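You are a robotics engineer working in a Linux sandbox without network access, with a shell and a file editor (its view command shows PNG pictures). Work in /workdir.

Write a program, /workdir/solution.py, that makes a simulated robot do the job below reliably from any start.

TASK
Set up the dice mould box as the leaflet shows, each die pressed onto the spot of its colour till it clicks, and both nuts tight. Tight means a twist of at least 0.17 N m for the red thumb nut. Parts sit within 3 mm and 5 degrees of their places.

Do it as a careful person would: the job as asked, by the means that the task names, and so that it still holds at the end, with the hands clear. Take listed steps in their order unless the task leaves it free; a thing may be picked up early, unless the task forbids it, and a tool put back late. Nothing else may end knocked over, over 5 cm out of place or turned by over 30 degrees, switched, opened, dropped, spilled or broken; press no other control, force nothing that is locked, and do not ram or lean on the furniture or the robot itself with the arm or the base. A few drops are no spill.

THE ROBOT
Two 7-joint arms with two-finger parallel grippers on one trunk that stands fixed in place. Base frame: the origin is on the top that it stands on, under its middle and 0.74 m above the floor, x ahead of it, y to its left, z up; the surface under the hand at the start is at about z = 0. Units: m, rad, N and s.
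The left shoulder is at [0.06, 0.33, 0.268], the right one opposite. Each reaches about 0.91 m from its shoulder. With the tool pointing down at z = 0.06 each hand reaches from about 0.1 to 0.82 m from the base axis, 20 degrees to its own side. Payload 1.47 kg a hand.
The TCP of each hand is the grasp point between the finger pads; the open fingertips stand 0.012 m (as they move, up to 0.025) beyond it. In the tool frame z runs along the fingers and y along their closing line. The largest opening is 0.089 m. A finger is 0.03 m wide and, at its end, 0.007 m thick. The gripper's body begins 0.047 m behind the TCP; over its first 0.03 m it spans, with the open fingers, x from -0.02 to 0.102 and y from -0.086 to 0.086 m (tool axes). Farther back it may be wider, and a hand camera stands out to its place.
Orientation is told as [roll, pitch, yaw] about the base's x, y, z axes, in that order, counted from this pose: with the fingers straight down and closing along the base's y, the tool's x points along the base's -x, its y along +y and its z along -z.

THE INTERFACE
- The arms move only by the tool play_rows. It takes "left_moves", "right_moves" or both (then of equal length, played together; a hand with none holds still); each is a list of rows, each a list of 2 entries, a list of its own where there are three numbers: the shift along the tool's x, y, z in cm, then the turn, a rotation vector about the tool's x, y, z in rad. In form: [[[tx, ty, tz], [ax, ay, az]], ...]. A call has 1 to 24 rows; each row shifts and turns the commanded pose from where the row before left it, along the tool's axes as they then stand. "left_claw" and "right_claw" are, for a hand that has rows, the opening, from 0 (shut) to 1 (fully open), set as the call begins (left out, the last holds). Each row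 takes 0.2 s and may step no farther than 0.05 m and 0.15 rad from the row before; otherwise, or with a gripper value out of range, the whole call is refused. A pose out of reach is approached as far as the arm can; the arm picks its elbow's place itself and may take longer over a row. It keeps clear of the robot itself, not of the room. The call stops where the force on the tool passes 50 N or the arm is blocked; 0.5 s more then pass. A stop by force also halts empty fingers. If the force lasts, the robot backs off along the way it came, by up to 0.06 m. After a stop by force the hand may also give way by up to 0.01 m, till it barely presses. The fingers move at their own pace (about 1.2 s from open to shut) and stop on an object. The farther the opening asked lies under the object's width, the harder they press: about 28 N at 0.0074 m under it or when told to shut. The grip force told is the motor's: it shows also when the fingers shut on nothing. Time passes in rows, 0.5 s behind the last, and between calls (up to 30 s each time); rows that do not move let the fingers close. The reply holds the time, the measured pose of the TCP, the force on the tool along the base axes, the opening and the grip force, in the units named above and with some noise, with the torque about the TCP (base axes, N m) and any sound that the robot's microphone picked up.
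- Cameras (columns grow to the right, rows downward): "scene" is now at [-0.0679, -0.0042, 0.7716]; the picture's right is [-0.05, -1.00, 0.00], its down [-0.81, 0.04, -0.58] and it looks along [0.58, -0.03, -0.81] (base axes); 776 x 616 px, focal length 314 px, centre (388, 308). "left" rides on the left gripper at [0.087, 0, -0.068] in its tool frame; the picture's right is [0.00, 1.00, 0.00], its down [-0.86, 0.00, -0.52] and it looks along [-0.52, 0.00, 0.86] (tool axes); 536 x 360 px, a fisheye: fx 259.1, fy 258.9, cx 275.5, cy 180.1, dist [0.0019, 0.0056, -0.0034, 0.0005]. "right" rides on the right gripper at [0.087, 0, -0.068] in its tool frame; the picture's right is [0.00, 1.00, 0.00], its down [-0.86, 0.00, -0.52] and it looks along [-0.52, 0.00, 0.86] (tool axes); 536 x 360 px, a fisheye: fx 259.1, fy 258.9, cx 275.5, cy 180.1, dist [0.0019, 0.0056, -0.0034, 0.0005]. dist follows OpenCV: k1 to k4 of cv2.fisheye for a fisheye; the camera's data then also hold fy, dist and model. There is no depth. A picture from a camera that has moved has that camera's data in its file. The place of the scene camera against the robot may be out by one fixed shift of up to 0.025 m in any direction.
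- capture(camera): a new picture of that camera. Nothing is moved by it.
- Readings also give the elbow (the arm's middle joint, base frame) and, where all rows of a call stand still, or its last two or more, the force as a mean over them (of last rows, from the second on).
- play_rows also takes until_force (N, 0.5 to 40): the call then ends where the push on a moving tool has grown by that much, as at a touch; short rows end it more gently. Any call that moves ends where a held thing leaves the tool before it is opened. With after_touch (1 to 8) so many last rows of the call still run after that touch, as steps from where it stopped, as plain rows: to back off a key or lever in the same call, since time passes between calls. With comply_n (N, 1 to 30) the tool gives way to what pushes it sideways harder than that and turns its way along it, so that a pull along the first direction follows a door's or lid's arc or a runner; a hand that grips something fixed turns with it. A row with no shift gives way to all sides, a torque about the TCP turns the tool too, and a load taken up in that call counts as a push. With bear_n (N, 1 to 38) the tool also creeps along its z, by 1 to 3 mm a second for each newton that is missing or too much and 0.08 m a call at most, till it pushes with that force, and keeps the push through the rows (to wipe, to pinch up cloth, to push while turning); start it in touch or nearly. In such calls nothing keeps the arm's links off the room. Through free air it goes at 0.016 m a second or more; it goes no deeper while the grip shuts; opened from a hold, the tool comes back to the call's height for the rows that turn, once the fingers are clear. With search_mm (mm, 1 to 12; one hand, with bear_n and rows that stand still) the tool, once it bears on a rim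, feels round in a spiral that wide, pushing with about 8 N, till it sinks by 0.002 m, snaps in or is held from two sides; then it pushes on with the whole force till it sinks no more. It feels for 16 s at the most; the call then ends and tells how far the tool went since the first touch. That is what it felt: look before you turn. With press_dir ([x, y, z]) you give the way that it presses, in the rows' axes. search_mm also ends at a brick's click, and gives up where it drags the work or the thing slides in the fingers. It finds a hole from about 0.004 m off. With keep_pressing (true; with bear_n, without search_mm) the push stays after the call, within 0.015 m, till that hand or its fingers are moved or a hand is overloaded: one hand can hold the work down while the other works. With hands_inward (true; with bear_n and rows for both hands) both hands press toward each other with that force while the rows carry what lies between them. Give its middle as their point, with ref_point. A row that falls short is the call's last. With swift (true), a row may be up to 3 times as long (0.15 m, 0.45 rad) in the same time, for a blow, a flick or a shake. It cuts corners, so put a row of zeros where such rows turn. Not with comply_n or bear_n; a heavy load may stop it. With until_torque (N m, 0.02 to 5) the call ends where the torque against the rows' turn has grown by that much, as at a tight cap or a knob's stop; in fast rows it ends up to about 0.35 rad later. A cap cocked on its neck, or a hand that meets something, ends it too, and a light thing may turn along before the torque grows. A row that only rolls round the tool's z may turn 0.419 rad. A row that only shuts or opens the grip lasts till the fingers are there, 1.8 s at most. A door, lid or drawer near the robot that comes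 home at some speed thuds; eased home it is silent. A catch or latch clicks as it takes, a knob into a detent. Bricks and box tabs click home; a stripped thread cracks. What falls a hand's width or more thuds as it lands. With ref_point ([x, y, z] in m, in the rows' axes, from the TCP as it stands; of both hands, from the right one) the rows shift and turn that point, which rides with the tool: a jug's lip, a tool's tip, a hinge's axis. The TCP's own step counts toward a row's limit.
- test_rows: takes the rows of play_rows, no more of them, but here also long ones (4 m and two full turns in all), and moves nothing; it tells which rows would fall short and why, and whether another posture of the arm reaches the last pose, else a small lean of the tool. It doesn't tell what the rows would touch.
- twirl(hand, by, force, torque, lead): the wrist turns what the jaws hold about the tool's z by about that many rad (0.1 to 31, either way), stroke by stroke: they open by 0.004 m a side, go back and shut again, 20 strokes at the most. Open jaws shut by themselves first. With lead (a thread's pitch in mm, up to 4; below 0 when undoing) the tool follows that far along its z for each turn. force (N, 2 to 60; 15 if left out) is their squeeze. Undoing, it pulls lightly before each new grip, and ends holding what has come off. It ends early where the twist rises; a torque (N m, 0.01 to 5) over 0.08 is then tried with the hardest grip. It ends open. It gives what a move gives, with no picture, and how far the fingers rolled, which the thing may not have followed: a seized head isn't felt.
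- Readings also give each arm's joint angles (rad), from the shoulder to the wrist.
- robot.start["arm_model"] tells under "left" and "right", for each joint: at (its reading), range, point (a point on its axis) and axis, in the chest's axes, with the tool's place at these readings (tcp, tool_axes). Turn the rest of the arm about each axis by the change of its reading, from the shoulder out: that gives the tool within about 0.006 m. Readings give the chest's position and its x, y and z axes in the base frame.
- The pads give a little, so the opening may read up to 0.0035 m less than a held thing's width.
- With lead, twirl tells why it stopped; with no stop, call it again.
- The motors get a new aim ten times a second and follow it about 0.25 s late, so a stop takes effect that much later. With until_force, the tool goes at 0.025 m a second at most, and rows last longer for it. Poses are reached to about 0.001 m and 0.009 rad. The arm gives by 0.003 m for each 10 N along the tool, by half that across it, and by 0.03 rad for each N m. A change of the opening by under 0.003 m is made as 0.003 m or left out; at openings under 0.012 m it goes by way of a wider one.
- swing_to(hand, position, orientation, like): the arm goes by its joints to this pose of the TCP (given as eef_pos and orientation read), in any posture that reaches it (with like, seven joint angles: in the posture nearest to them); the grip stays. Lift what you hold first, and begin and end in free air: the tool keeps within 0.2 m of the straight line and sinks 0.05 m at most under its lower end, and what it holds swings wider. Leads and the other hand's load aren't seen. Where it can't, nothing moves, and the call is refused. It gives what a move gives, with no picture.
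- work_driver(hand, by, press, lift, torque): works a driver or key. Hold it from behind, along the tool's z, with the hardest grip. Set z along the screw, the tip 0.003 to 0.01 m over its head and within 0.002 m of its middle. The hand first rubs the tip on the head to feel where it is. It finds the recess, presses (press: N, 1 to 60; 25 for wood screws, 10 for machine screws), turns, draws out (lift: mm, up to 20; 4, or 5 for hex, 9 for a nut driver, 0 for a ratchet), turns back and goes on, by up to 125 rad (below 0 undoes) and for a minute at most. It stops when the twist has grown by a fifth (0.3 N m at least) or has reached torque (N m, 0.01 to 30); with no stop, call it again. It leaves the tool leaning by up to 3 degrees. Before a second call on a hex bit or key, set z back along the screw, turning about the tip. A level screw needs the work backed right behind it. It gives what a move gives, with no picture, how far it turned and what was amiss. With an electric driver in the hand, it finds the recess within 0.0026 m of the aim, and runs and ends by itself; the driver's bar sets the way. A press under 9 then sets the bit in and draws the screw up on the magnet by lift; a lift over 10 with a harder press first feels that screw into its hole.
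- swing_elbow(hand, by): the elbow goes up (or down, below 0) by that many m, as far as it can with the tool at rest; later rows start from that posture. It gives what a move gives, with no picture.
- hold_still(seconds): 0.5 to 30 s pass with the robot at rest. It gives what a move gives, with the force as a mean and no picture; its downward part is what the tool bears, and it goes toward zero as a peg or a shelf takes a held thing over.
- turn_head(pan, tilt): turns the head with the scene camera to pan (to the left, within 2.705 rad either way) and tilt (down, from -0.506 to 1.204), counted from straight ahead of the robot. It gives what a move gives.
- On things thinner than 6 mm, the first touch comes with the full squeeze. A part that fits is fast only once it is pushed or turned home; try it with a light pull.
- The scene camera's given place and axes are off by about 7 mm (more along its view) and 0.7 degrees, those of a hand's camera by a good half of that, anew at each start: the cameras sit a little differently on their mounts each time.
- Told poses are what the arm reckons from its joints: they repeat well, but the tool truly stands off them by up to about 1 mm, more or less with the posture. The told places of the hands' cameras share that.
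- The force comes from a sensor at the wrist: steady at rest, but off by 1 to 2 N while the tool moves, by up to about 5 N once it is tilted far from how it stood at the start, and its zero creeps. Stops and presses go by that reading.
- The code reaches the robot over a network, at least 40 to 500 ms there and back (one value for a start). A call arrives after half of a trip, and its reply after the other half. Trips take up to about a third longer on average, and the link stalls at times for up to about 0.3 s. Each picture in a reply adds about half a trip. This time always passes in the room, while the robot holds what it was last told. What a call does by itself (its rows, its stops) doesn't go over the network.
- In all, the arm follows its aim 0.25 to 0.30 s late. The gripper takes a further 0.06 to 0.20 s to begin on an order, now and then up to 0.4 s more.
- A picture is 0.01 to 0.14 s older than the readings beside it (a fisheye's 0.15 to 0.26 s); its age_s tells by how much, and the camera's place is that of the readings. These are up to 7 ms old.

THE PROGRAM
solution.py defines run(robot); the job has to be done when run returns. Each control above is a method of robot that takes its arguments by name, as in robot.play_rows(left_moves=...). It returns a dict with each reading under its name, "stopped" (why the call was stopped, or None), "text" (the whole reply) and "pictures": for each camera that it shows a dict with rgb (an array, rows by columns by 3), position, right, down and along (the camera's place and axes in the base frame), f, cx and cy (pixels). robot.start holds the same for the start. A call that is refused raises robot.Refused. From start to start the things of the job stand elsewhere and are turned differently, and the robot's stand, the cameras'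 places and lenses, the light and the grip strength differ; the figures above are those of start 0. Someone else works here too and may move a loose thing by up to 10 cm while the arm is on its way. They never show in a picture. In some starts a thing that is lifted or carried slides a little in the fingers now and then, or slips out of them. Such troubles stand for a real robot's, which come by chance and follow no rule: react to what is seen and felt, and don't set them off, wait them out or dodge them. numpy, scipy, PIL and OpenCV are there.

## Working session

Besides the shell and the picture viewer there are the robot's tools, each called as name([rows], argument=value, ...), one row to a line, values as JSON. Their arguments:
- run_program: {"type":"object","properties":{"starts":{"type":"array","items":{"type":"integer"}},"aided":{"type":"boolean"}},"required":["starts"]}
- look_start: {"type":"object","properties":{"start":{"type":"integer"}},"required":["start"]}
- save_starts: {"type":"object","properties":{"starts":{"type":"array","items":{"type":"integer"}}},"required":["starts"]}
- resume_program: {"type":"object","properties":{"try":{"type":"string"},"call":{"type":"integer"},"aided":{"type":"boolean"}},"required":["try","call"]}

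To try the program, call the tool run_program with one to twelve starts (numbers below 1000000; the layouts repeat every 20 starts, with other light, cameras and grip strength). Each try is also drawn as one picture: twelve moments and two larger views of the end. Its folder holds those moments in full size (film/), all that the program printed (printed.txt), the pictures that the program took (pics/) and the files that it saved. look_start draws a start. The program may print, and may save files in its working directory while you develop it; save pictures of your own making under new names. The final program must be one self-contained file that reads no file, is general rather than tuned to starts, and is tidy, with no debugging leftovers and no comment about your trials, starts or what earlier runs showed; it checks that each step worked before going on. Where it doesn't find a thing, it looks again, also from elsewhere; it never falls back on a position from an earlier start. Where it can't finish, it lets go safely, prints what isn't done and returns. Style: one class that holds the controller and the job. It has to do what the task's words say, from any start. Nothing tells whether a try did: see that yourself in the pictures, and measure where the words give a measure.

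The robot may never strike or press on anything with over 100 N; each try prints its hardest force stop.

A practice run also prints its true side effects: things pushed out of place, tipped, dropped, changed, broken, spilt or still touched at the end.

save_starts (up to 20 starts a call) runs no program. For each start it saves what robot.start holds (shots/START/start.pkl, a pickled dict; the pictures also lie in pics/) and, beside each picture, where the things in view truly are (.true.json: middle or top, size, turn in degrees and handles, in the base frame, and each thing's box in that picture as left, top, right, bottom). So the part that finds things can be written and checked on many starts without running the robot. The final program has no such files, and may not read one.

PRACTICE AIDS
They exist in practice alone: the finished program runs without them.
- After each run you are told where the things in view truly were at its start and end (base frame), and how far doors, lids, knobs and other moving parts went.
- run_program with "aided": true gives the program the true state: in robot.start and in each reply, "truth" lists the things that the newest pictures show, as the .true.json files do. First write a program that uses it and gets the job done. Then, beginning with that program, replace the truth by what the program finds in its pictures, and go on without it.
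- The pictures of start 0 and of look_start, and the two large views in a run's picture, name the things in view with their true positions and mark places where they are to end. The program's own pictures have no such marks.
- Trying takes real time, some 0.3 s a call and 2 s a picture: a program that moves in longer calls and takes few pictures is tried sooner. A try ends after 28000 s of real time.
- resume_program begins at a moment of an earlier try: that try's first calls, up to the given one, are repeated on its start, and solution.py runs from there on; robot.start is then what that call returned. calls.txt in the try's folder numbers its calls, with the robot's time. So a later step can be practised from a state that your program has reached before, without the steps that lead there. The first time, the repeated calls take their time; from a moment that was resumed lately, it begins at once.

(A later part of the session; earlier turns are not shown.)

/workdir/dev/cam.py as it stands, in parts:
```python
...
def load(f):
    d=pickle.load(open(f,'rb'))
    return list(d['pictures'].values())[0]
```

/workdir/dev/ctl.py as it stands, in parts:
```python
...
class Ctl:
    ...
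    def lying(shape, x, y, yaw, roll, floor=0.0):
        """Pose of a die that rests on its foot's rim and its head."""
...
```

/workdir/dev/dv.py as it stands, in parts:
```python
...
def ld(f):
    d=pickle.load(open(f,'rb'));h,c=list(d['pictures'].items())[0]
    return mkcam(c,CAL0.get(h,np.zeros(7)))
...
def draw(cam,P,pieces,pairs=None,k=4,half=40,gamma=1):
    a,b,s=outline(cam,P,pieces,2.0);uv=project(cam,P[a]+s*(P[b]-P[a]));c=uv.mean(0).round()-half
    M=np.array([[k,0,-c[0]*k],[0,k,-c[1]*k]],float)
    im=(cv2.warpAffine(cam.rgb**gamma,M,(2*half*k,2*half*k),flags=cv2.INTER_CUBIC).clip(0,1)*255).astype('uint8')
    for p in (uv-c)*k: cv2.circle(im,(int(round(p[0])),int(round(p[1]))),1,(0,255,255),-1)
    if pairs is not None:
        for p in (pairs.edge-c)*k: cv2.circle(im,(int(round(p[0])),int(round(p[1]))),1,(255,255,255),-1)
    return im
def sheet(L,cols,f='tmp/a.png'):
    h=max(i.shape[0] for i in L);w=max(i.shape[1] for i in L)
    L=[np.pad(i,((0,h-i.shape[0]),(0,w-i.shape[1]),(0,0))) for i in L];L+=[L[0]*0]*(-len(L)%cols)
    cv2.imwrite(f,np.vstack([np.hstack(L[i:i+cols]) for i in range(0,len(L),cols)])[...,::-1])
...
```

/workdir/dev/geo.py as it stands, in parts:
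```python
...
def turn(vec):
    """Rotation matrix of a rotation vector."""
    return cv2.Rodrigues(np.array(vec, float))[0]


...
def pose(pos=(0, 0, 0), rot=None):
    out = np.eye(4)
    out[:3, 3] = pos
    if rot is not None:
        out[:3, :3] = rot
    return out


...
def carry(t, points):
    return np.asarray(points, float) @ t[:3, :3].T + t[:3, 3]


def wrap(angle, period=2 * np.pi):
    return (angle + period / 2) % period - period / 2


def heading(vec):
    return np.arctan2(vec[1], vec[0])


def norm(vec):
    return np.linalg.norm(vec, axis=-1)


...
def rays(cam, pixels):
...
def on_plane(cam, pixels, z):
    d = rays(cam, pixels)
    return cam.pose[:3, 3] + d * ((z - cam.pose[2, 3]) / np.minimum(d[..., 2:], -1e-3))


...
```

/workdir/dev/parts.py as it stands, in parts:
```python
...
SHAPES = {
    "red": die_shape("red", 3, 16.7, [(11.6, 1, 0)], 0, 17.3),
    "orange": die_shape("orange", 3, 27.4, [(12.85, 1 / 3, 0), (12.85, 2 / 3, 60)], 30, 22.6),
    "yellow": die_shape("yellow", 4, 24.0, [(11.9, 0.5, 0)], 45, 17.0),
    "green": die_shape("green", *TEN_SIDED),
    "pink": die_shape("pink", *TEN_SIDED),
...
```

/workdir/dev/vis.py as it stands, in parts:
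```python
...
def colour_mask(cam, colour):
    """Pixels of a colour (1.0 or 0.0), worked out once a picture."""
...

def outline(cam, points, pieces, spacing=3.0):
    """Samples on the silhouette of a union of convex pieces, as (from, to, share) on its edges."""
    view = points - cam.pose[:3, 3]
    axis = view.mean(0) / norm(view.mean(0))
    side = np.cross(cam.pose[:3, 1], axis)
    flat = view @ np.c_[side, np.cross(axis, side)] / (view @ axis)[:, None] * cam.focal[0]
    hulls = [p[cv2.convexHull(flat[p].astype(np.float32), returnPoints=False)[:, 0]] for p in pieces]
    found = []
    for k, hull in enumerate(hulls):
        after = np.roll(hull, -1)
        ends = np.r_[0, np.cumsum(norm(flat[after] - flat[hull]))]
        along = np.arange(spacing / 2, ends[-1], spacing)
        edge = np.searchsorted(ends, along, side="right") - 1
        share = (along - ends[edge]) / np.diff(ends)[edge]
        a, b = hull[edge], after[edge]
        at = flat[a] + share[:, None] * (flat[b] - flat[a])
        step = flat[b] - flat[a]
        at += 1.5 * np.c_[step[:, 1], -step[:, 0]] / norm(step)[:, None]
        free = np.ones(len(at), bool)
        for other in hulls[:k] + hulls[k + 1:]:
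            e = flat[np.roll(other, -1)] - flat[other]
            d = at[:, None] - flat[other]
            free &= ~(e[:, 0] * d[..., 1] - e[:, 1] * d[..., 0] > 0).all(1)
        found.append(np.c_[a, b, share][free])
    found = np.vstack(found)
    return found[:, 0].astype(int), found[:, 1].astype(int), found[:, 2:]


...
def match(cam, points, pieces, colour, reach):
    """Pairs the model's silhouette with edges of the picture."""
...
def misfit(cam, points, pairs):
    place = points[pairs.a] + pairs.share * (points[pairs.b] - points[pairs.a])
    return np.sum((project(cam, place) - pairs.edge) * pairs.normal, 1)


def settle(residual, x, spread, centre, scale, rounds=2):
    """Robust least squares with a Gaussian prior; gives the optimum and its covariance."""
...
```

```bash
cd /workdir; cat dev/parts.py dev/ctl.py dev/dbg.py dev/e1.py dev/dv.py
```

```text
def solid(colour, *pieces):
    """A shape made of convex pieces, each given by its corners in mm."""
    ends = np.cumsum([0] + [len(p) for p in pieces])
    return Bag(colour=colour, points=np.vstack(pieces) * MM,
               pieces=[np.arange(a, b) for a, b in zip(ends[:-1], ends[1:])])


def die_shape(colour, fold, height, rings, pinch, width):
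    """A die on its foot. rings: (radius, share of the height, phase in degrees) of the head's corners."""
    head = [ring(r, 14.5 + share * height, fold, np.radians(phase)) for r, share, phase in rings]
    head = np.vstack(head + [[[0, 0, 14.5], [0, 0, 14.5 + height]]])
    shape = solid(colour, head, np.vstack([ring(8.7, 0), ring(8.7, 9), ring(2.9, 14, 8)]),
                  np.vstack([ring(2.9, 14, 8), ring(2.9, 17.5, 8)]))
    shape.fold, shape.height, shape.width = fold, (14.5 + height) * MM, width * MM
    shape.waist = shape.height if colour == "red" else (14.5 + height / 2) * MM
    shape.pinch = np.radians(pinch)
    return shape


TEN_SIDED = (5, 23.0, [(11.4, 0.447, 0), (11.4, 0.553, 36)], 18, 21.7)
SHAPES = {
    "red": die_shape("red", 3, 16.7, [(11.6, 1, 0)], 0, 17.3),
    "orange": die_shape("orange", 3, 27.4, [(12.85, 1 / 3, 0), (12.85, 2 / 3, 60)], 30, 22.6),
    "yellow": die_shape("yellow", 4, 24.0, [(11.9, 0.5, 0)], 45, 17.0),
    "green": die_shape("green", *TEN_SIDED),
    "pink": die_shape("pink", *TEN_SIDED),
    "blue": die_shape("blue", 3, 23.0, [(7.66, 0.127, 0), (10.83, 1 / 3, 37.8), (10.83, 1 / 3, -37.8),
                                        (10.83, 2 / 3, 22.2), (10.83, 2 / 3, -22.2 + 120), (7.66, 0.873, 60)], 30, 21.5),
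    "purple": die_shape("purple", 5, 25.0, [(11.0, 0.276, 0), (11.0, 0.724, 36)], 18, 21.3),
    "post": solid("black", box(-9.9, 9.9, -9.9, 9.9, 0, 56.6)),
    "long wall": solid("teal", box(-69, 69, -2, 2, 0, 50)),
    "short wall": solid("teal", box(-39, 39, -2, 2, 0, 50)),
    "frame": solid("teal", box(-86, 86, 37.5, 56, 0, 10), box(-86, 86, -56, -37.5, 0, 10),
                   *[np.vstack([box(s * 67, s * 86, -56, 56, 0, 10), box(s * 86, s * 116, -11, 11, 0, 10)])
                     for s in (1, -1)]),
    "nut": solid("red", np.vstack([ring(12.6, 0), ring(12.6, 12.5)])),
}

# The mould base: places in its own axes, from the middle of its underside.
BASE_TOP = 14.1 * MM
SPOTS = {"green": (48, 18), "yellow": (16, 18), "orange": (-16, 18), "red": (-48, 18),
         "purple": (34, -16), "blue": (0, -16), "pink": (-34, -16)}
SPOT_SHAPES = {colour: solid(colour, ring(13, BASE_TOP / MM, 32) + [x, y, 0]) for colour, (x, y) in SPOTS.items()}
HANDS = ("left", "right")
OTHER = {"left": "right", "right": "left"}
DOWN = np.diag([-1.0, 1.0, -1.0])
FULL_OPEN = 0.089
FINGER_TIP = 0.022


def tool_down(pos, yaw):
    return pose(pos, turn(UP * yaw) @ DOWN)


class Ctl:
    def __init__(self, robot):
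        self.robot = robot
        self.now = robot.start
        self.arms = {}
        for hand in HANDS:
            model = {k: np.array(v, float) for k, v in robot.start["arm_model"][hand].items()}
            chest = pose(self.now["chest position"], np.array(self.now["chest axes"]).T)
            self.arms[hand] = Bag(
                zero=model["at"], limits=model["range"], points=carry(chest, model["point"]),
                axes=model["axis"] @ chest[:3, :3].T, tool=chest @ pose(model["tcp"], model["tool_axes"].T),
                aim=self.tool(hand), eye=np.zeros(7), opening=FULL_OPEN, load=None)

    # ------------------------------------------------------------------ readings

    def tool(self, hand):
        rot = Rotation.from_euler("xyz", self.now[hand + "_orientation"]).as_matrix() @ DOWN
        return pose(self.now[hand + "_eef_pos"], rot)

    def joints(self, hand):
        return np.array(self.now[hand + "_joint angles"])

    def width(self, hand):
        return self.now[hand + "_grip_width"]

    def force(self, hand):
        return np.array(self.now.get(hand + "_mean force", self.now[hand + "_wrist_force"]))

    # ------------------------------------------------------------------ kinematics

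    def forward(self, hand, q):
        """Tool pose at these joint angles, with each joint's point and axis."""
        arm = self.arms[hand]
        rot, shift, points, axes = np.eye(3), np.zeros(3), [], []
        for point, axis, angle in zip(arm.points, arm.axes, q - arm.zero):
            points.append(rot @ point + shift)
            axes.append(rot @ axis)
            rot = rot @ turn(axis * angle)
            shift = points[-1] - rot @ point
        return pose(shift, rot) @ arm.tool, np.array(points), np.array(axes)

    def posture(self, hand, target):
        """Joint angles, elbow up, that reach a tool pose with room to spare; None if there are none."""
        arm = self.arms[hand]
        wrist = target[:3, 3] - 0.247 * target[:3, 2] - arm.points[0]
        if not 0.1 < norm(wrist) < 0.73:
            return None
        q = np.array([heading(wrist) * np.sign(arm.axes[0, 2]), 0.2, 0, 1.7, 0, 1.3, 0])
        tool, _, axes = self.forward(hand, q)
        twist = tool[:3, :3].T @ target[:3, :3]
        q[6] = np.arctan2(twist[1, 0] - twist[0, 1], twist[0, 0] + twist[1, 1]) * np.sign(axes[6] @ tool[:3, 2])
        free = [0, 1, 3, 4, 5, 6]
        for _ in range(25):
            tool, points, axes = self.forward(hand, q)
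            error = np.r_[target[:3, 3] - tool[:3, 3], 0.3 * cv2.Rodrigues(target[:3, :3] @ tool[:3, :3].T)[0][:, 0]]
            if norm(error) < 3e-4:
                q[6] = wrap(q[6])
                inside = (q > arm.limits[:, 0] + 0.12).all() and (q < arm.limits[:, 1] - 0.12).all()
                return q if inside and q[3] > 0.72 and q[5] > 0.15 else None
            jac = np.c_[np.cross(axes, tool[:3, 3] - points), 0.3 * axes][free].T
            step = jac.T @ np.linalg.solve(jac @ jac.T + 1e-4 * np.eye(6), error)
            q[free] += step / max(1, abs(step).max() / 0.5)
        return None

    # ------------------------------------------------------------------ motion

    def play(self, hand, poses, opening=None, **options):
        """Plays one row for each pose; gives the reason if the robot stopped early."""
        arm = self.arms[hand]
        if opening is not None:
            arm.opening = opening
            options[hand + "_claw"] = float(np.clip(opening / FULL_OPEN, 0, 1))
        for first in range(0, len(poses), 24):
            rows = []
            for target in poses[first:first + 24]:
                step = inv(arm.aim) @ target
                rows.append([(step[:3, 3] * 100).tolist(), turn_vec(step[:3, :3]).tolist()])
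                arm.aim = target
            self.now = self.robot.play_rows(**{hand + "_moves": rows}, **options)
            if self.now["stopped"] or "bear_n" in options:
                arm.aim = self.tool(hand)
            if self.now["stopped"]:
                return self.now["stopped"]
        return None

    @staticmethod
    def line(start, end, step=0.03, swing=0.12):
        """Poses along the straight way, eased at both ends."""
        rot = turn_vec(start[:3, :3].T @ end[:3, :3])
        shift = end[:3, 3] - start[:3, 3]
        count = int(np.ceil(1.25 * max(norm(shift) / step, norm(rot) / swing, 1e-3)))
        share = np.arange(1, count + 1) / count
        share = 0.5 * share + 0.5 * share ** 2 * (3 - 2 * share)
        return [pose(start[:3, 3] + s * shift, start[:3, :3] @ turn(s * rot)) for s in share]

    def move(self, hand, target, step=0.03, **options):
        return self.play(hand, self.line(self.arms[hand].aim, target, step), **options)

    def shift(self, hand, by, step=0.03, **options):
        return self.move(hand, pose(by) @ self.arms[hand].aim, step, **options)

    def grip(self, hand, opening):
        self.play(hand, [self.arms[hand].aim], opening)

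    def trim(self, hand, target, within=0.3 * MM):
        """Nudges the aim till the measured pose is at the target."""
        for _ in range(4):
            tool, aim = self.tool(hand), self.arms[hand].aim
            off, rot = target[:3, 3] - tool[:3, 3], turn_vec(target[:3, :3] @ tool[:3, :3].T)
            if norm(off * [1, 1, 0.5]) < within and norm(rot) < 0.008:
                break
            self.move(hand, pose(aim[:3, 3] + 0.8 * off, turn(0.6 * rot) @ aim[:3, :3]))

    def swing(self, hand, target, q):
        orientation = Rotation.from_matrix(target[:3, :3] @ DOWN).as_euler("xyz")
        self.now = self.robot.swing_to(hand=hand, position=target[:3, 3].tolist(),
                                       orientation=orientation.tolist(), like=q.tolist())
        self.arms[hand].aim = self.tool(hand) if self.now["stopped"] else target

    def sweep(self, hand, start, q0, end, q1, step=0.04):
        """Poses along a straight line, turned the way that the joints go from q0 to q1."""
        ends = [turn_vec(self.forward(hand, q)[0][:3, :3].T @ t[:3, :3]) for q, t in ((q0, start), (q1, end))]

        def at(s):
            rot = self.forward(hand, q0 + s * (q1 - q0))[0][:3, :3] @ turn((1 - s) * ends[0] + s * ends[1])
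            return pose(start[:3, 3] + s * (end[:3, 3] - start[:3, 3]), rot)

        probe = [at(s) for s in np.linspace(0, 1, 9)]
        rate = max(norm(turn_vec(a[:3, :3].T @ b[:3, :3])) for a, b in zip(probe, probe[1:])) * 8
        count = int(np.ceil(1.25 * max(norm(end[:3, 3] - start[:3, 3]) / step, rate / 0.14, 1e-3)))
        share = np.arange(1, count + 1) / count
        return [at(s) for s in 0.5 * share + 0.5 * share ** 2 * (3 - 2 * share)]

    # ------------------------------------------------------------------ pictures

    def camera(self, name, data):
        rgb = data["rgb"].astype(np.float32) / 255
        told = pose(data["position"], np.array([data["right"], data["down"], data["along"]]).T)
        clear = np.zeros(rgb.shape[:2], np.float32)
        clear[4:-4, 4:-4] = 1
        cam = Bag(name=name, told=told, lens=np.array([data["f"], data.get("fy", data["f"])]),
                  centre=np.array([data["cx"], data["cy"]]), dist=data.get("dist"), rgb=rgb,
                  hsv=cv2.cvtColor(rgb, cv2.COLOR_RGB2HSV), masks={}, clear=clear)
        if name in self.arms:
            cam.tool = self.tool(name)
        return self.mounted(cam, self.arms[name].eye if name in self.arms else np.zeros(7))

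    @staticmethod
    def mounted(cam, eye):
        """The camera with its mount corrected by a shift, a turn and a zoom."""
        return Bag(**{**vars(cam), "pose": cam.told @ pose(eye[:3], turn(eye[3:6])), "focal": cam.lens * (1 + eye[6])})

    def look(self, name):
        return self.camera(name, self.robot.capture(camera=name)["pictures"][name])

    def fit(self, cam, shapes, place, start, spread, reaches=(6, 3, 2)):
        """Fits place(x), the pose of some shapes, to their silhouettes; scores the share that agrees."""
        x = centre = np.array(start, float)
        spread = np.array(spread, float)
        for reach in reaches:
            pairs = [match(cam, carry(place(x), s.points), s.pieces, s.colour, reach) for s in shapes]

            def residual(x):
                at = place(x)
                return np.concatenate([misfit(cam, carry(at, s.points), p) for s, p in zip(shapes, pairs)])

            x, cov = settle(residual, x, spread, centre, reach / 3)
        error = residual(x)
        visible = sum(p.visible for p in pairs)
        return Bag(x=x, pose=place(x), pairs=pairs, cov=cov, hits=int((abs(error) < 1).sum()),
                   score=np.exp(-(error / 0.9) ** 2).sum() / max(visible, 0.4 * sum(p.count for p in pairs)))

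    def fit_near(self, cam, shapes, guess, spread, reaches=(6, 3, 2)):
        """Fits a pose near a guess; spread: how far it may shift along and turn about the guess's axes."""
        return self.fit(cam, shapes, lambda x: guess @ pose(x[:3], turn(x[3:])), np.zeros(6), spread, reaches)

    @staticmethod
    def lying(shape, x, y, yaw, roll, floor=0.0):
        """Pose of a die that rests on its foot's rim and its head."""
        head = shape.points[shape.pieces[0]] @ turn(UP * roll).T
        head = head[head[:, 2] > 15 * MM]
        rim = 9 * MM if (head[:, 0] < 8.7 * MM).all() else 0.0
        pitch = -np.arctan2(head[:, 0] - 8.7 * MM, head[:, 2] - rim).max()
        rot = turn(UP * yaw) @ turn([0, np.pi / 2 + pitch, 0])
        middle = rot @ [0, 0, 19 * MM]
        lowest = (rot @ [8.7 * MM, 0, rim])[2]
        return pose([x - middle[0], y - middle[1], floor - lowest], rot @ turn(UP * roll))
import pickle
np.set_printoptions(precision=2,suppress=True,linewidth=200)
CAL0={'left':np.array([-3.22,1.81,-2.08,-4.96,-0.71,-0.11,-4.23])*1e-3,'right':np.array([-3.05,-4.88,5.47,-1.21,6.52,-2.89,-1.53])*1e-3}
class X(Ctl):
    def __init__(s,robot):
        super().__init__(robot)
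        for h in HANDS: s.arms[h].eye=CAL0[h]
        s.base=flat_pose(.52575,.00941,np.radians(-149.755))@pose([0,-.001,0])
    def go(s,h,T,**k):
        q=s.posture(h,T); assert q is not None,T
        r=s.play(h,s.sweep(h,s.arms[h].aim,s.joints(h),T,q),**k)
        if r: print('STOP',r)
    def home(s,h):
        T=tool_down([.35,.53 if h=='left' else -.53,.25],(np.pi+.6) if h=='left' else (np.pi-.6)); s.swing(h,T,s.posture(h,T))
    def best(s,h,Ts):
        o=[(abs(q[6]),i) for i,T in enumerate(Ts) for q in [s.posture(h,T)] if q is not None]
        return Ts[min(o)[1]]
    def say(s,tag,h):
        n=s.now;extra={k:v for k,v in n.items() if k not in ('text','pictures','truth','time_s','stopped') and not k.startswith(('left_','right_','chest','head')) and 'allow' not in k}
        print(f"{tag} t={n['time_s']} p={s.tool(h)[:3,3]*1e3} F={s.force(h)} M={n[h+'_ft_torque']} w={s.width(h)*1e3:.1f} g={n[h+'_gripper_force']} stop={n['stopped']} {extra}")
    def show(s,name,cam,shapes=(),T=None):
        im=(cv2.resize(cam.rgb**.8,None,fx=2,fy=2,interpolation=cv2.INTER_CUBIC).clip(0,1)*255).astype('uint8')
        for sh in shapes:
            P=carry(T,sh.points);a,b,t=outline(cam,P,sh.pieces,3.)
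            for p in project(cam,P[a]+t*(P[b]-P[a]))*2+.5: cv2.circle(im,(int(round(p[0])),int(round(p[1]))),1,(0,255,255),-1)
        cv2.imwrite(name+'.png',im[...,::-1])
def run(robot):
    s=X(robot);h='left'
    s.home('right');s.home('left')
    posts=[(.364,.166,78),(.541,.184,-93),(.338,.214,29),(.596,.255,-12)]
    offs=[(0,0),(0.7,0),(1.0,-1.0),(0,2.0)]
    S=SHAPES['post']
    for i,((x,y,a),(sx,sy)) in enumerate(zip(posts,[(1,1),(-1,1),(1,-1),(-1,-1)])):
        P=flat_pose(x,y,np.radians(a))
        G=s.best(h,[P@tool_down([0,0,.057],k*np.pi/2) for k in range(4)]);g=inv(P)@G
        s.go(h,pose([0,0,.09])@G,opening=.04)
        c=s.look(h);f=s.fit_near(c,[S],P,[.01,.01,1e-5,1e-5,1e-5,.3],(10,5,3,2));print('post',f.x*1e3,f.score);P=f.pose
        s.move(h,P@g);s.say('at',h);s.grip(h,0);s.say('grip',h)
        c=s.look(h);f=s.fit_near(c,[S],P,[.002,.002,1e-5,1e-5,1e-5,.05]);print('ingrip',f.x*1e3,f.score);s.show(f'p{i}',c,[S],f.pose)
        hold=inv(s.tool(h))@f.pose;print('hold',hold[:3,3]*1e3)
        s.shift(h,[0,0,.1]);s.say('lift',h)
        seat=s.base@pose([sx*.075,sy*.045,BASE_TOP])@pose(np.r_[offs[i],0]*1e-3)
        T=s.best(h,[seat@flat_pose(0,0,k*np.pi/2)@inv(hold) for k in range(4)])
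        s.go(h,pose([0,0,.085])@T);s.move(h,pose([0,0,.003])@T);s.trim(h,pose([0,0,.003])@T)
        print('target',T[:3,3]*1e3);s.say('hover',h)
        c=s.look(h);f=s.fit_near(c,list(SPOT_SHAPES.values()),s.base,[.002,.002,1e-5,1e-5,1e-5,.02]);print('base',f.x*1e3,f.score)
        s.shift(h,[0,0,-.013],step=.002,until_force=4);s.say('down',h)
        if s.tool(h)[2,3]>T[2,3]-.004:
            s.play(h,[s.arms[h].aim]*2,bear_n=10,search_mm=3);s.say('search',h)
        s.grip(h,.03);s.say('open',h);s.shift(h,[0,0,.09])
        c=s.look(h);s.show(f'q{i}',c)
    s.home('left');robot.capture(camera='scene')
"""dev helpers"""
import pickle,sys,os
exec(open('/workdir/dev/geo.py').read()); exec(open('/workdir/dev/vis.py').read())
np.set_printoptions(precision=2,suppress=True,linewidth=160)
CAL0={'left':np.array([-3.22,1.81,-2.08,-4.96,-0.71,-0.11,-4.23])*1e-3,'right':np.array([-3.05,-4.88,5.47,-1.21,6.52,-2.89,-1.53])*1e-3}
def mkcam(c,d=np.zeros(7)):
    T=pose(c['position'],np.array([c['right'],c['down'],c['along']]).T)@pose(d[:3],turn(d[3:6]))
    rgb=c['rgb'].astype('f4')/255
    cl=np.zeros(rgb.shape[:2],'f4');cl[4:-4,4:-4]=1
    return Bag(pose=T,focal=np.array([c['f'],c.get('fy',c['f'])])*(1+d[6]),centre=np.array([c['cx'],c['cy']]),dist=c.get('dist'),rgb=rgb,hsv=cv2.cvtColor(rgb,cv2.COLOR_RGB2HSV),masks={},clear=cl)
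def ld(f):
    d=pickle.load(open(f,'rb'));h,c=list(d['pictures'].items())[0]
    return mkcam(c,CAL0.get(h,np.zeros(7)))
def pack(L):
    P=np.vstack(L);n=np.cumsum([0]+[len(l) for l in L]);return P,[np.arange(a,b) for a,b in zip(n[:-1],n[1:])]
def draw(cam,P,pieces,pairs=None,k=4,half=40,gamma=1):
    a,b,s=outline(cam,P,pieces,2.0);uv=project(cam,P[a]+s*(P[b]-P[a]));c=uv.mean(0).round()-half
    M=np.array([[k,0,-c[0]*k],[0,k,-c[1]*k]],float)
    im=(cv2.warpAffine(cam.rgb**gamma,M,(2*half*k,2*half*k),flags=cv2.INTER_CUBIC).clip(0,1)*255).astype('uint8')
    for p in (uv-c)*k: cv2.circle(im,(int(round(p[0])),int(round(p[1]))),1,(0,255,255),-1)
    if pairs is not None:
        for p in (pairs.edge-c)*k: cv2.circle(im,(int(round(p[0])),int(round(p[1]))),1,(255,255,255),-1)
    return im
def sheet(L,cols,f='tmp/a.png'):
    h=max(i.shape[0] for i in L);w=max(i.shape[1] for i in L)
    L=[np.pad(i,((0,h-i.shape[0]),(0,w-i.shape[1]),(0,0))) for i in L];L+=[L[0]*0]*(-len(L)%cols)
    cv2.imwrite(f,np.vstack([np.hstack(L[i:i+cols]) for i in range(0,len(L),cols)])[...,::-1])
def ortho(C,T,hw,hh,r,gamma=1,tick=0.001):
    u,v=np.meshgrid(np.arange(-hw,hw,r),np.arange(hh,-hh,-r))
    P=carry(T,np.stack([u,v,0*u],-1))
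    im=np.median([sample(c.rgb,project(c,P)) for c in C],0)
    im=(im**gamma*255).clip(0,255).astype('uint8');H,W=im.shape[:2]
    for k in range(-200,201):
        l=10 if k%5==0 else 4
        p=int(round((hw+k*tick)/r));cv2.line(im,(p,0),(p,l),(0,0,255))
        p=int(round((hh+k*tick)/r));cv2.line(im,(0,p),(l,p),(0,0,255))
    cv2.drawMarker(im,(int(hw/r),int(hh/r)),(0,255,255),0,6)
    return im
def fitpose(C,fn,G,x,spread,col,reaches=(10,6,4,3,2,2)):
    x=np.array(x,float);c0=x.copy()
    for reach in reaches:
        M=[match(c,fn(x),G,col,reach) for c in C]
        f=lambda x:np.concatenate([misfit(c,fn(x),m) for c,m in zip(C,M)])
        x,_=settle(f,x,np.array(spread),c0,reach/3)
    print(col,'ok %.2f'%((abs(f(x))<1).sum()/sum(m.count for m in M)),'rms %.2f'%np.median(abs(f(x))),x*1e3)
    return x
```

View /workdir/start0/pics/000_scene.png

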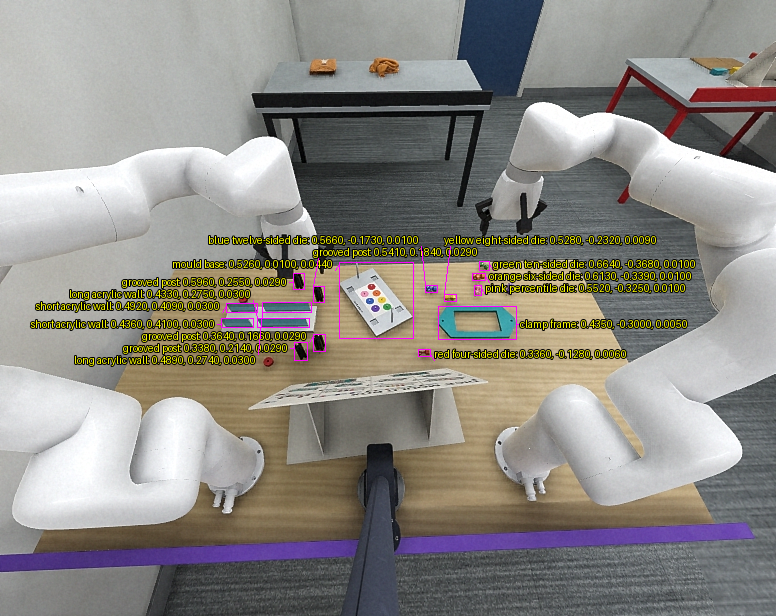

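```bash
cd /workdir; export OMP_NUM_THREADS=1 OPENBLAS_NUM_THREADS=1; cat tmp/fitdice.py | head -60; ls runs/006_start0 runs/007_start0 runs/008_start0 runs/010_start0; python - <<'E'
import json
for s in (0,):
    d=json.load(open(f'shots/{s}/pics/000_scene.true.json')) if True else 0
    print(json.dumps(d)[:1500])
import pickle
d=pickle.load(open('shots/0/start.pkl','rb'))
print(d['arm_model']['left']['range'], d.keys())
E
```

```text
exec(open('dev/dv.py').read())
def head(k,r,h):
    z=lambda t:t*h
    if k=='red': return np.vstack([[0,0,0],ring(r,h,3)])
    if k=='orange': return np.vstack([[0,0,0],ring(r,h/3,3),ring(r,2*h/3,3,np.pi/3),[0,0,h]])
    if k=='yellow': return np.vstack([[0,0,0],ring(r,h/2,4),[0,0,h]])
    if k in('green','pink'): return np.vstack([[0,0,0],ring(r,h*.4472,5),ring(r,h*.5528,5,np.pi/5),[0,0,h]])
    if k=='purple': return np.vstack([[0,0,0],ring(r,h*.2764,5),ring(r,h*.7236,5,np.pi/5),[0,0,h]])
    if k=='blue':
        a=np.radians(37.76);lo=np.vstack([[0,0,0],ring(r*.7071,h*.1273,3),ring(r,h/3,3,a),ring(r,h/3,3,-a)])
        return np.vstack([lo,[0,0,h]-lo])
def model(k,s):
    r,h,z0,fr,fh,ch,nr=s
    return pack([head(k,r,h)+[0,0,z0],np.vstack([ring(fr,0),ring(fr,fh),ring(nr,ch,12)]),np.vstack([ring(nr,ch,12),ring(nr,z0+.003,12)])])
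def T(x): return pose(x[:3],turn([0,0,x[3]])@turn([0,np.pi/2+x[4],0])@turn([0,0,x[5]]))
D={'red':(0.336,-0.128,6,10.5,15,3),'yellow':(0.528,-0.232,177,11.5,23,4),'blue':(0.566,-0.173,177,10.5,22,3),'pink':(0.552,-0.325,-15,11.5,21,5),'orange':(0.613,-0.339,-174,12.2,26,3),'green':(0.664,-0.368,-130,11.5,21,5),'purple':(0.56,-0.434,68,10.5,23,5)}
L=[]
for k,(X,Y,_,r,h,sym) in D.items():
    C=[ld(f) for f in [f'runs/008_start0/{k}{j}.pkl' for j in range(4)] if os.path.exists(f)]
    s0=np.array([r,h,15.5,9,8,13,2])*1e-3;best=None
    for hd in np.arange(0,6.28,.785):
      for roll in (0,np.pi/sym):
        x=np.r_[X-.019*np.cos(hd),Y-.019*np.sin(hd),.009,hd,0,roll];P0,G=model(k,s0)
        for reach in (12,8,5,3):
            P=carry(T(x),P0);M=[match(c,P,G,k,reach) for c in C]
            f=lambda x:np.concatenate([misfit(c,carry(T(x),P0),m) for c,m in zip(C,M)])
            x,_=settle(f,x,np.array([.01,.01,.002,1,.1,1]),x,reach/2)
        sc=(abs(f(x))<1).sum()/sum(m.count for m in M)
        if best is None or sc>best[0]: best=sc,x
    x=np.r_[best[1],s0,np.zeros(3*len(C))];c0=x.copy()
    pts=lambda x,i:carry(T(x),model(k,x[6:13])[0])+x[13+3*i:16+3*i]
    for reach in (4,3,3,2,2,2):
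        M=[match(c,pts(x,i),G,k,reach) for i,c in enumerate(C)]
        f=lambda x:np.concatenate([misfit(c,pts(x,i),m) for i,(c,m) in enumerate(zip(C,M))])
        x,_=settle(f,x,np.r_[.01,.01,.003,1,.3,1,[.003]*7,[.0002]*(3*len(C))],c0,reach/3)
    print(k,'%.2f'%best[0],'%.2f'%((abs(f(x))<1).sum()/sum(m.count for m in M)),'rms %.2f'%np.median(abs(f(x))),x[:3]*1e3,np.degrees(x[3:5]),np.degrees(x[5])%(360/sym),'shape',x[6:13]*1e3,'low',pts(x,0)[G[0],2].min()*1e3)
    L+=[draw(c,pts(x,i),G,None,k=2,half=62) for i,c in enumerate(C)][:3]
sheet([L[i*3+j] for j in range(3) for i in range(7)],7)
runs/006_start0:
base0.pkl
base0.png
base1.pkl
base1.png
blu0.pkl
blu0.png
blu1.pkl
blu1.png
blu2.pkl
blu2.png
calls.txt
film
film.png
frame.pkl
frame.png
gre0.pkl
gre0.png
gre1.pkl
gre1.png
gre2.pkl
gre2.png
nut.pkl
nut.png
ora0.pkl
ora0.png
ora1.pkl
ora1.png
ora2.pkl
ora2.png
pics
pin0.pkl
pin0.png
pin1.pkl
pin1.png
pin2.pkl
pin2.png
post0.pkl
post0.png
post1.pkl
post1.png
post2.pkl
post2.png
printed.txt
pur0.pkl
pur0.png
pur1.pkl
pur1.png
pur2.pkl
pur2.png
rack0.pkl
rack0.png
rack1.pkl
rack1.png
red2.pkl
red2.png
solution.py
yel0.pkl
yel0.png
yel1.pkl
yel1.png
yel2.pkl
yel2.png

runs/007_start0:
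calls.txt
film
film.png
g0.pkl
g0.png
g1.pkl
g1.png
g2.pkl
g2.png
g3.pkl
g3.png
g4.pkl
g4.png
g5.pkl
g5.png
left0.pkl
left0.png
left1.pkl
left1.png
left10.pkl
left10.png
left11.pkl
left11.png
left12.pkl
left12.png
left13.pkl
left13.png
left14.pkl
left14.png
left2.pkl
left2.png
left3.pkl
left3.png
left4.pkl
left4.png
left5.pkl
left5.png
left6.pkl
left6.png
left7.pkl
left7.png
left8.pkl
left8.png
left9.pkl
left9.png
own0.pkl
own0.png
own1.pkl
own1.png
own2.pkl
own2.png
own3.pkl
own3.png
own4.pkl
own4.png
own5.pkl
own5.png
pics
printed.txt
right0.pkl
right0.png
right1.pkl
right1.png
right10.pkl
right10.png
right11.pkl
right11.png
right12.pkl
right12.png
right13.pkl
right13.png
right14.pkl
right14.png
right2.pkl
right2.png
right3.pkl
right3.png
right4.pkl
right4.png
right5.pkl
right5.png
right6.pkl
right6.png
right7.pkl
right7.png
right8.pkl
right8.png
right9.pkl
right9.png
solution.py

runs/008_start0:
blue0.pkl
blue0.png
blue1.pkl
blue1.png
blue2.pkl
blue2.png
blue3.pkl
blue3.png
calls.txt
film
film.png
frame0.pkl
frame0.png
frame1.pkl
frame1.png
frame2.pkl
frame2.png
frame3.pkl
frame3.png
green0.pkl
green0.png
green1.pkl
green1.png
green2.pkl
green2.png
green3.pkl
green3.png
nut0.pkl
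nut0.png
nut1.pkl
nut1.png
nut2.pkl
nut2.png
nut3.pkl
nut3.png
orange0.pkl
orange0.png
orange1.pkl
orange1.png
orange2.pkl
orange2.png
orange3.pkl
orange3.png
pics
pink0.pkl
pink0.png
pink1.pkl
pink1.png
pink2.pkl
pink2.png
pink3.pkl
pink3.png
post0.pkl
post0.png
post1.pkl
post1.png
post2.pkl
post2.png
post3.pkl
post3.png
printed.txt
purple0.pkl
purple0.png
purple1.pkl
purple1.png
purple2.pkl
purple2.png
purple3.pkl
purple3.png
rack0.pkl
rack0.png
rack1.pkl
rack1.png
rack2.pkl
rack2.png
rack3.pkl
rack3.png
red1.pkl
red1.png
red2.pkl
red2.png
red3.pkl
red3.png
solution.py
yellow0.pkl
yellow0.png
yellow1.pkl
yellow1.png
yellow2.pkl
yellow2.png
yellow3.pkl
yellow3.png

runs/010_start0:
calls.txt
film
film.png
p0.png
p1.png
p2.png
p3.png
pics
printed.txt
q0.png
q1.png
q2.png
q3.png
solution.py
{"time_s": 0.0, "things": [{"name": "mould base", "centre": [0.526, 0.01, 0.044], "size": [0.24, 0.13, 0.088], "yaw": -150.0, "tilt": 0, "foot_top_z": [0.0, 0.088], "box": [339, 262, 413, 338]}, {"name": "grooved post", "centre": [0.364, 0.166, 0.029], "size": [0.02, 0.02, 0.057], "yaw": 78.0, "tilt": 0, "foot_top_z": [0.0, 0.057], "box": [313, 334, 325, 351]}, {"name": "grooved post", "centre": [0.596, 0.255, 0.029], "size": [0.02, 0.02, 0.057], "yaw": -12.0, "tilt": 0, "foot_top_z": [0.0, 0.057], "box": [293, 273, 304, 289]}, {"name": "grooved post", "centre": [0.338, 0.214, 0.029], "size": [0.02, 0.02, 0.057], "yaw": 29.0, "tilt": 0, "foot_top_z": [0.0, 0.057], "box": [294, 342, 307, 360]}, {"name": "grooved post", "centre": [0.541, 0.184, 0.029], "size": [0.02, 0.02, 0.057], "yaw": -93.0, "tilt": 0, "foot_top_z": [0.0, 0.057], "box": [313, 286, 324, 302]}, {"name": "long acrylic wall", "centre": [0.433, 0.275, 0.03], "size": [0.138, 0.004, 0.05], "yaw": 89.0, "tilt": 0, "foot_top_z":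 [0.005, 0.055], "box": [257, 318, 309, 327]}, {"name": "long acrylic wall", "centre": [0.489, 0.274, 0.03], "size": [0.138, 0.004, 0.05], "yaw": 89.0, "tilt": 0, "foot_top_z": [0.005, 0.055], "box": [262, 302, 311, 312]}, {"name": "short acrylic wall", "centre": [0.436, 0.41, 0.03], "size": [0.078, 0.004, 0.05], "yaw": 89.0, "tilt": 0, "foot_top_z": [0.005, 0.055], "box": [221, 318, 253, 327]}, {"name": "short acrylic wall", "centre": [0.492, 0.409, 0.03], "size": [0.078, 0.004, 0.05], "yaw":
[[-3.05433, 3.05433], [-2.02458, 2.05949], [-3.05433, 3.05433], [-0.05236, 3.15905], [-3.05433, 3.05433], [-1.65806, 3.10669], [-3.05433, 3.05433]] dict_keys(['stopped', 'text', 'time_s', 'left_eef_pos', 'left_orientation', 'left_wrist_force', 'left_ft_torque', 'left_grip_width', 'left_gripper_force', 'left_joint angles', 'left_elbow', 'right_eef_pos', 'right_orientation', 'right_wrist_force', 'right_ft_torque', 'right_grip_width', 'right_gripper_force', 'right_joint angles', 'right_elbow', 'chest position', 'chest axes', 'head pan, tilt', 'pictures', 'arm_model'])
```

```bash
cd /workdir; export OMP_NUM_THREADS=1 OPENBLAS_NUM_THREADS=1
python - <<'E'
import re
s=open('dev/ctl.py').read()
a=s.index('    def fit(self'); b=s.index('    @staticmethod\n    def lying')
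s=s[:a]+'''    @staticmethod
    def fit(cams, shapes, place, start, spread, reaches=(6, 3, 2)):
        """Fits place(x), the pose of some shapes, to their silhouettes; scores the share that agrees."""
        x = centre = np.array(start, float)
        spread = np.array(spread, float)
        views = list(itertools.product(cams, shapes))
        for reach in reaches:
            at = place(x)
            pairs = [match(cam, carry(at, s.points), s.pieces, s.colour, reach) for cam, s in views]

            def residual(x):
                at = place(x)
                return np.concatenate([misfit(cam, carry(at, s.points), p) for (cam, s), p in zip(views, pairs)])

            x, cov = settle(residual, x, spread, centre, reach / 3)
        error = residual(x)
        visible = sum(p.visible for p in pairs)
        return Bag(x=x, pose=place(x), pairs=pairs, cov=cov, hits=int((abs(error) < 1).sum()),
                   score=np.exp(-(error / 0.9) ** 2).sum() / max(visible, 0.4 * sum(p.count for p in pairs), 1))

    def fit_near(self, cams, shapes, guess, spread, reaches=(6, 3, 2)):
        """Fits a pose near a guess; spread: how far it may shift along and turn about the guess's axes."""
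        return self.fit(cams, shapes, lambda x: guess @ pose(x[:3], turn(x[3:])), np.zeros(6), spread, reaches)

'''+s[b:]+'''
    def find_die(self, cam, colour, near, within=0.13):
        shape = SHAPES[colour]
        found = []
        for blob in blobs(cam, colour, 0.01):
            if norm(blob.middle[:2] - near[:2]) < within and 1.5e-4 < blob.area < 1.5e-3:
                for yaw, roll in itertools.product((0, np.pi), np.arange(4) * np.pi / 2 / shape.fold):
                    found.append(self.fit([cam], [shape], lambda x: self.lying(shape, *x),
                                          [*blob.middle[:2], blob.yaw + yaw, roll], [.01, .01, .6, .5], (8, 5, 3, 2)))
        return max(found, key=lambda f: f.score, default=None)
'''
open('dev/ctl.py','w').write(s)
s=open('dev/vis.py').read()
s=s.replace('''def outline(''','''def blobs(cam, colour, z):
    """Patches of a colour, as they would lie on the level z."""
    mask = cv2.morphologyEx(colour_mask(cam, colour) * cam.clear, cv2.MORPH_CLOSE, np.ones((3, 3), np.uint8))
    count, labels, stats, _ = cv2.connectedComponentsWithStats((mask > 0.5).astype(np.uint8))
    for k in np.flatnonzero(stats[1:, 4] >= 12) + 1:
        left, top, wide, high, _ = stats[k]
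        pixels = np.argwhere(labels[top:top + high, left:left + wide] == k)[:, ::-1] + [left, top]
        if rays(cam, pixels)[:, 2].max() > -0.2:
            continue
        points = on_plane(cam, pixels, z)
        cell = on_plane(cam, pixels.mean(0) + [[0, 0], [1, 0], [0, 1]], z)
        yield Bag(middle=points.mean(0), points=points, pixels=pixels,
                  area=len(pixels) * norm(np.cross(cell[1] - cell[0], cell[2] - cell[0])),
                  yaw=heading(np.linalg.eigh(np.cov(points[:, :2].T))[1][:, 1]))


def outline(''',1)
open('dev/vis.py','w').write(s)
E
cat > tmp/t1.py <<'E'
import time
exec(open('dev/dv.py').read());exec(open('dev/parts.py').read());exec(open('dev/ctl.py').read())
s=Ctl(Bag(start=pickle.load(open('shots/0/start.pkl','rb'))))
D={'red':(0.336,-0.128),'yellow':(0.528,-0.232),'blue':(0.566,-0.173),'pink':(0.552,-0.325),'orange':(0.613,-0.339),'green':(0.664,-0.368),'purple':(0.56,-0.434)}
for k,p in D.items():
    for j in range(4):
        f=f'runs/008_start0/{k}{j}.pkl'
        if not os.path.exists(f): continue
        c=ld(f);t=time.time();r=s.find_die(c,k,np.array(p))
        print(k,j,'%.2f'%r.score,r.x[:2]*1e3,np.degrees(wrap(r.x[2])).round(1),(np.degrees(r.x[3])%(360/SHAPES[k].fold)).round(1),'%.2fs'%(time.time()-t),c.pose[:3,3])
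E
timeout 200 python tmp/t1.py
```

```text
red 1 0.29 [ 335.56 -127.99] 83.0 84.8 0.08s [ 0.36 -0.07  0.11]
red 2 0.83 [ 334.81 -124.45] 85.5 59.5 0.07s [ 0.4  -0.14  0.11]
red 3 0.26 [ 334.81 -126.77] 85.1 52.2 0.07s [ 0.35 -0.19  0.11]
yellow 0 0.62 [ 527.67 -232.12] -95.2 45.2 0.07s [ 0.48 -0.19  0.11]
yellow 1 0.34 [ 528.28 -225.48] 82.6 62.4 0.07s [ 0.55 -0.17  0.11]
yellow 2 0.79 [ 527.55 -231.95] -95.0 48.2 0.07s [ 0.59 -0.24  0.11]
yellow 3 0.84 [ 527.9  -231.95] -96.1 45.3 0.07s [ 0.54 -0.3   0.11]
blue 0 0.73 [ 564.93 -172.66] 88.4 3.3 0.07s [ 0.51 -0.13  0.11]
blue 1 0.75 [ 565.26 -172.6 ] 86.7 119.1 0.07s [ 0.59 -0.11  0.11]
blue 2 0.84 [ 565.14 -172.84] 85.4 115.6 0.07s [ 0.63 -0.18  0.11]
blue 3 0.79 [ 565.16 -172.84] 86.6 0.6 0.07s [ 0.58 -0.24  0.11]
pink 0 0.67 [ 550.97 -324.89] 166.0 51.7 0.07s [ 0.5  -0.28  0.11]
pink 1 0.46 [ 551.33 -325.55] 166.8 60.9 0.07s [ 0.58 -0.26  0.11]
pink 2 0.56 [ 550.76 -324.38] 166.1 55.3 0.07s [ 0.62 -0.33  0.11]
pink 3 0.71 [ 550.81 -324.62] 166.9 53.3 0.07s [ 0.56 -0.39  0.11]
orange 0 0.87 [ 612.27 -340.35] 96.0 86.5 0.07s [ 0.56 -0.3   0.11]
orange 1 0.74 [ 612.68 -340.42] 95.6 86.6 0.07s [ 0.64 -0.28  0.11]
orange 2 0.85 [ 612.34 -340.2 ] 95.6 85.9 0.07s [ 0.68 -0.35  0.11]
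orange 3 0.69 [ 612.37 -340.49] 95.5 86.6 0.07s [ 0.62 -0.4   0.11]
green 0 0.84 [ 663.65 -367.11] 52.6 50.4 0.07s [ 0.61 -0.33  0.11]
green 1 0.72 [ 663.29 -367.1 ] 51.8 52.2 0.06s [ 0.69 -0.31  0.11]
green 2 0.70 [ 663.4  -367.28] 51.5 51.2 0.07s [ 0.73 -0.38  0.11]
green 3 0.86 [ 663.64 -367.22] 51.7 53.8 0.07s [ 0.67 -0.43  0.11]
purple 0 0.32 [ 558.24 -432.73] -21.8 23.9 0.07s [ 0.51 -0.39  0.11]
purple 1 0.77 [ 559.02 -433.38] -21.7 27.4 0.07s [ 0.59 -0.37  0.11]
purple 2 0.68 [ 558.97 -433.24] -22.5 24.2 0.07s [ 0.63 -0.44  0.11]
purple 3 0.77 [ 559.29 -433.18] -22.8 21.9 0.07s [ 0.57 -0.5   0.11]
```

```bash
cd /workdir; export OMP_NUM_THREADS=1 OPENBLAS_NUM_THREADS=1
cat > tmp/t1.py <<'E'
import time
exec(open('dev/dv.py').read());exec(open('dev/parts.py').read());exec(open('dev/ctl.py').read())
s=Ctl(Bag(start=pickle.load(open('shots/0/start.pkl','rb'))))
D={'red':(0.336,-0.128),'yellow':(0.528,-0.232),'blue':(0.566,-0.173),'pink':(0.552,-0.325),'orange':(0.613,-0.339),'green':(0.664,-0.368),'purple':(0.56,-0.434)}
L=[];M=[]
for k,j in [('red',1),('red',3),('yellow',1),('purple',0),('pink',1),('pink',2)]:
        p=D[k];f=f'runs/008_start0/{k}{j}.pkl'
        c=ld(f);t=time.time();r=s.find_die(c,k,np.array(p))
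        S=SHAPES[k];L.append(draw(c,carry(r.pose,S.points),S.pieces,r.pairs[0],k=2,half=62))
        c2=Bag(**vars(c));c2.rgb=np.dstack([colour_mask(c,k)]*3)*.7;M.append(draw(c2,carry(r.pose,S.points),S.pieces,None,k=2,half=62))
sheet(L+M,6)
E
timeout 200 python tmp/t1.py
```

```text
(no output)
```

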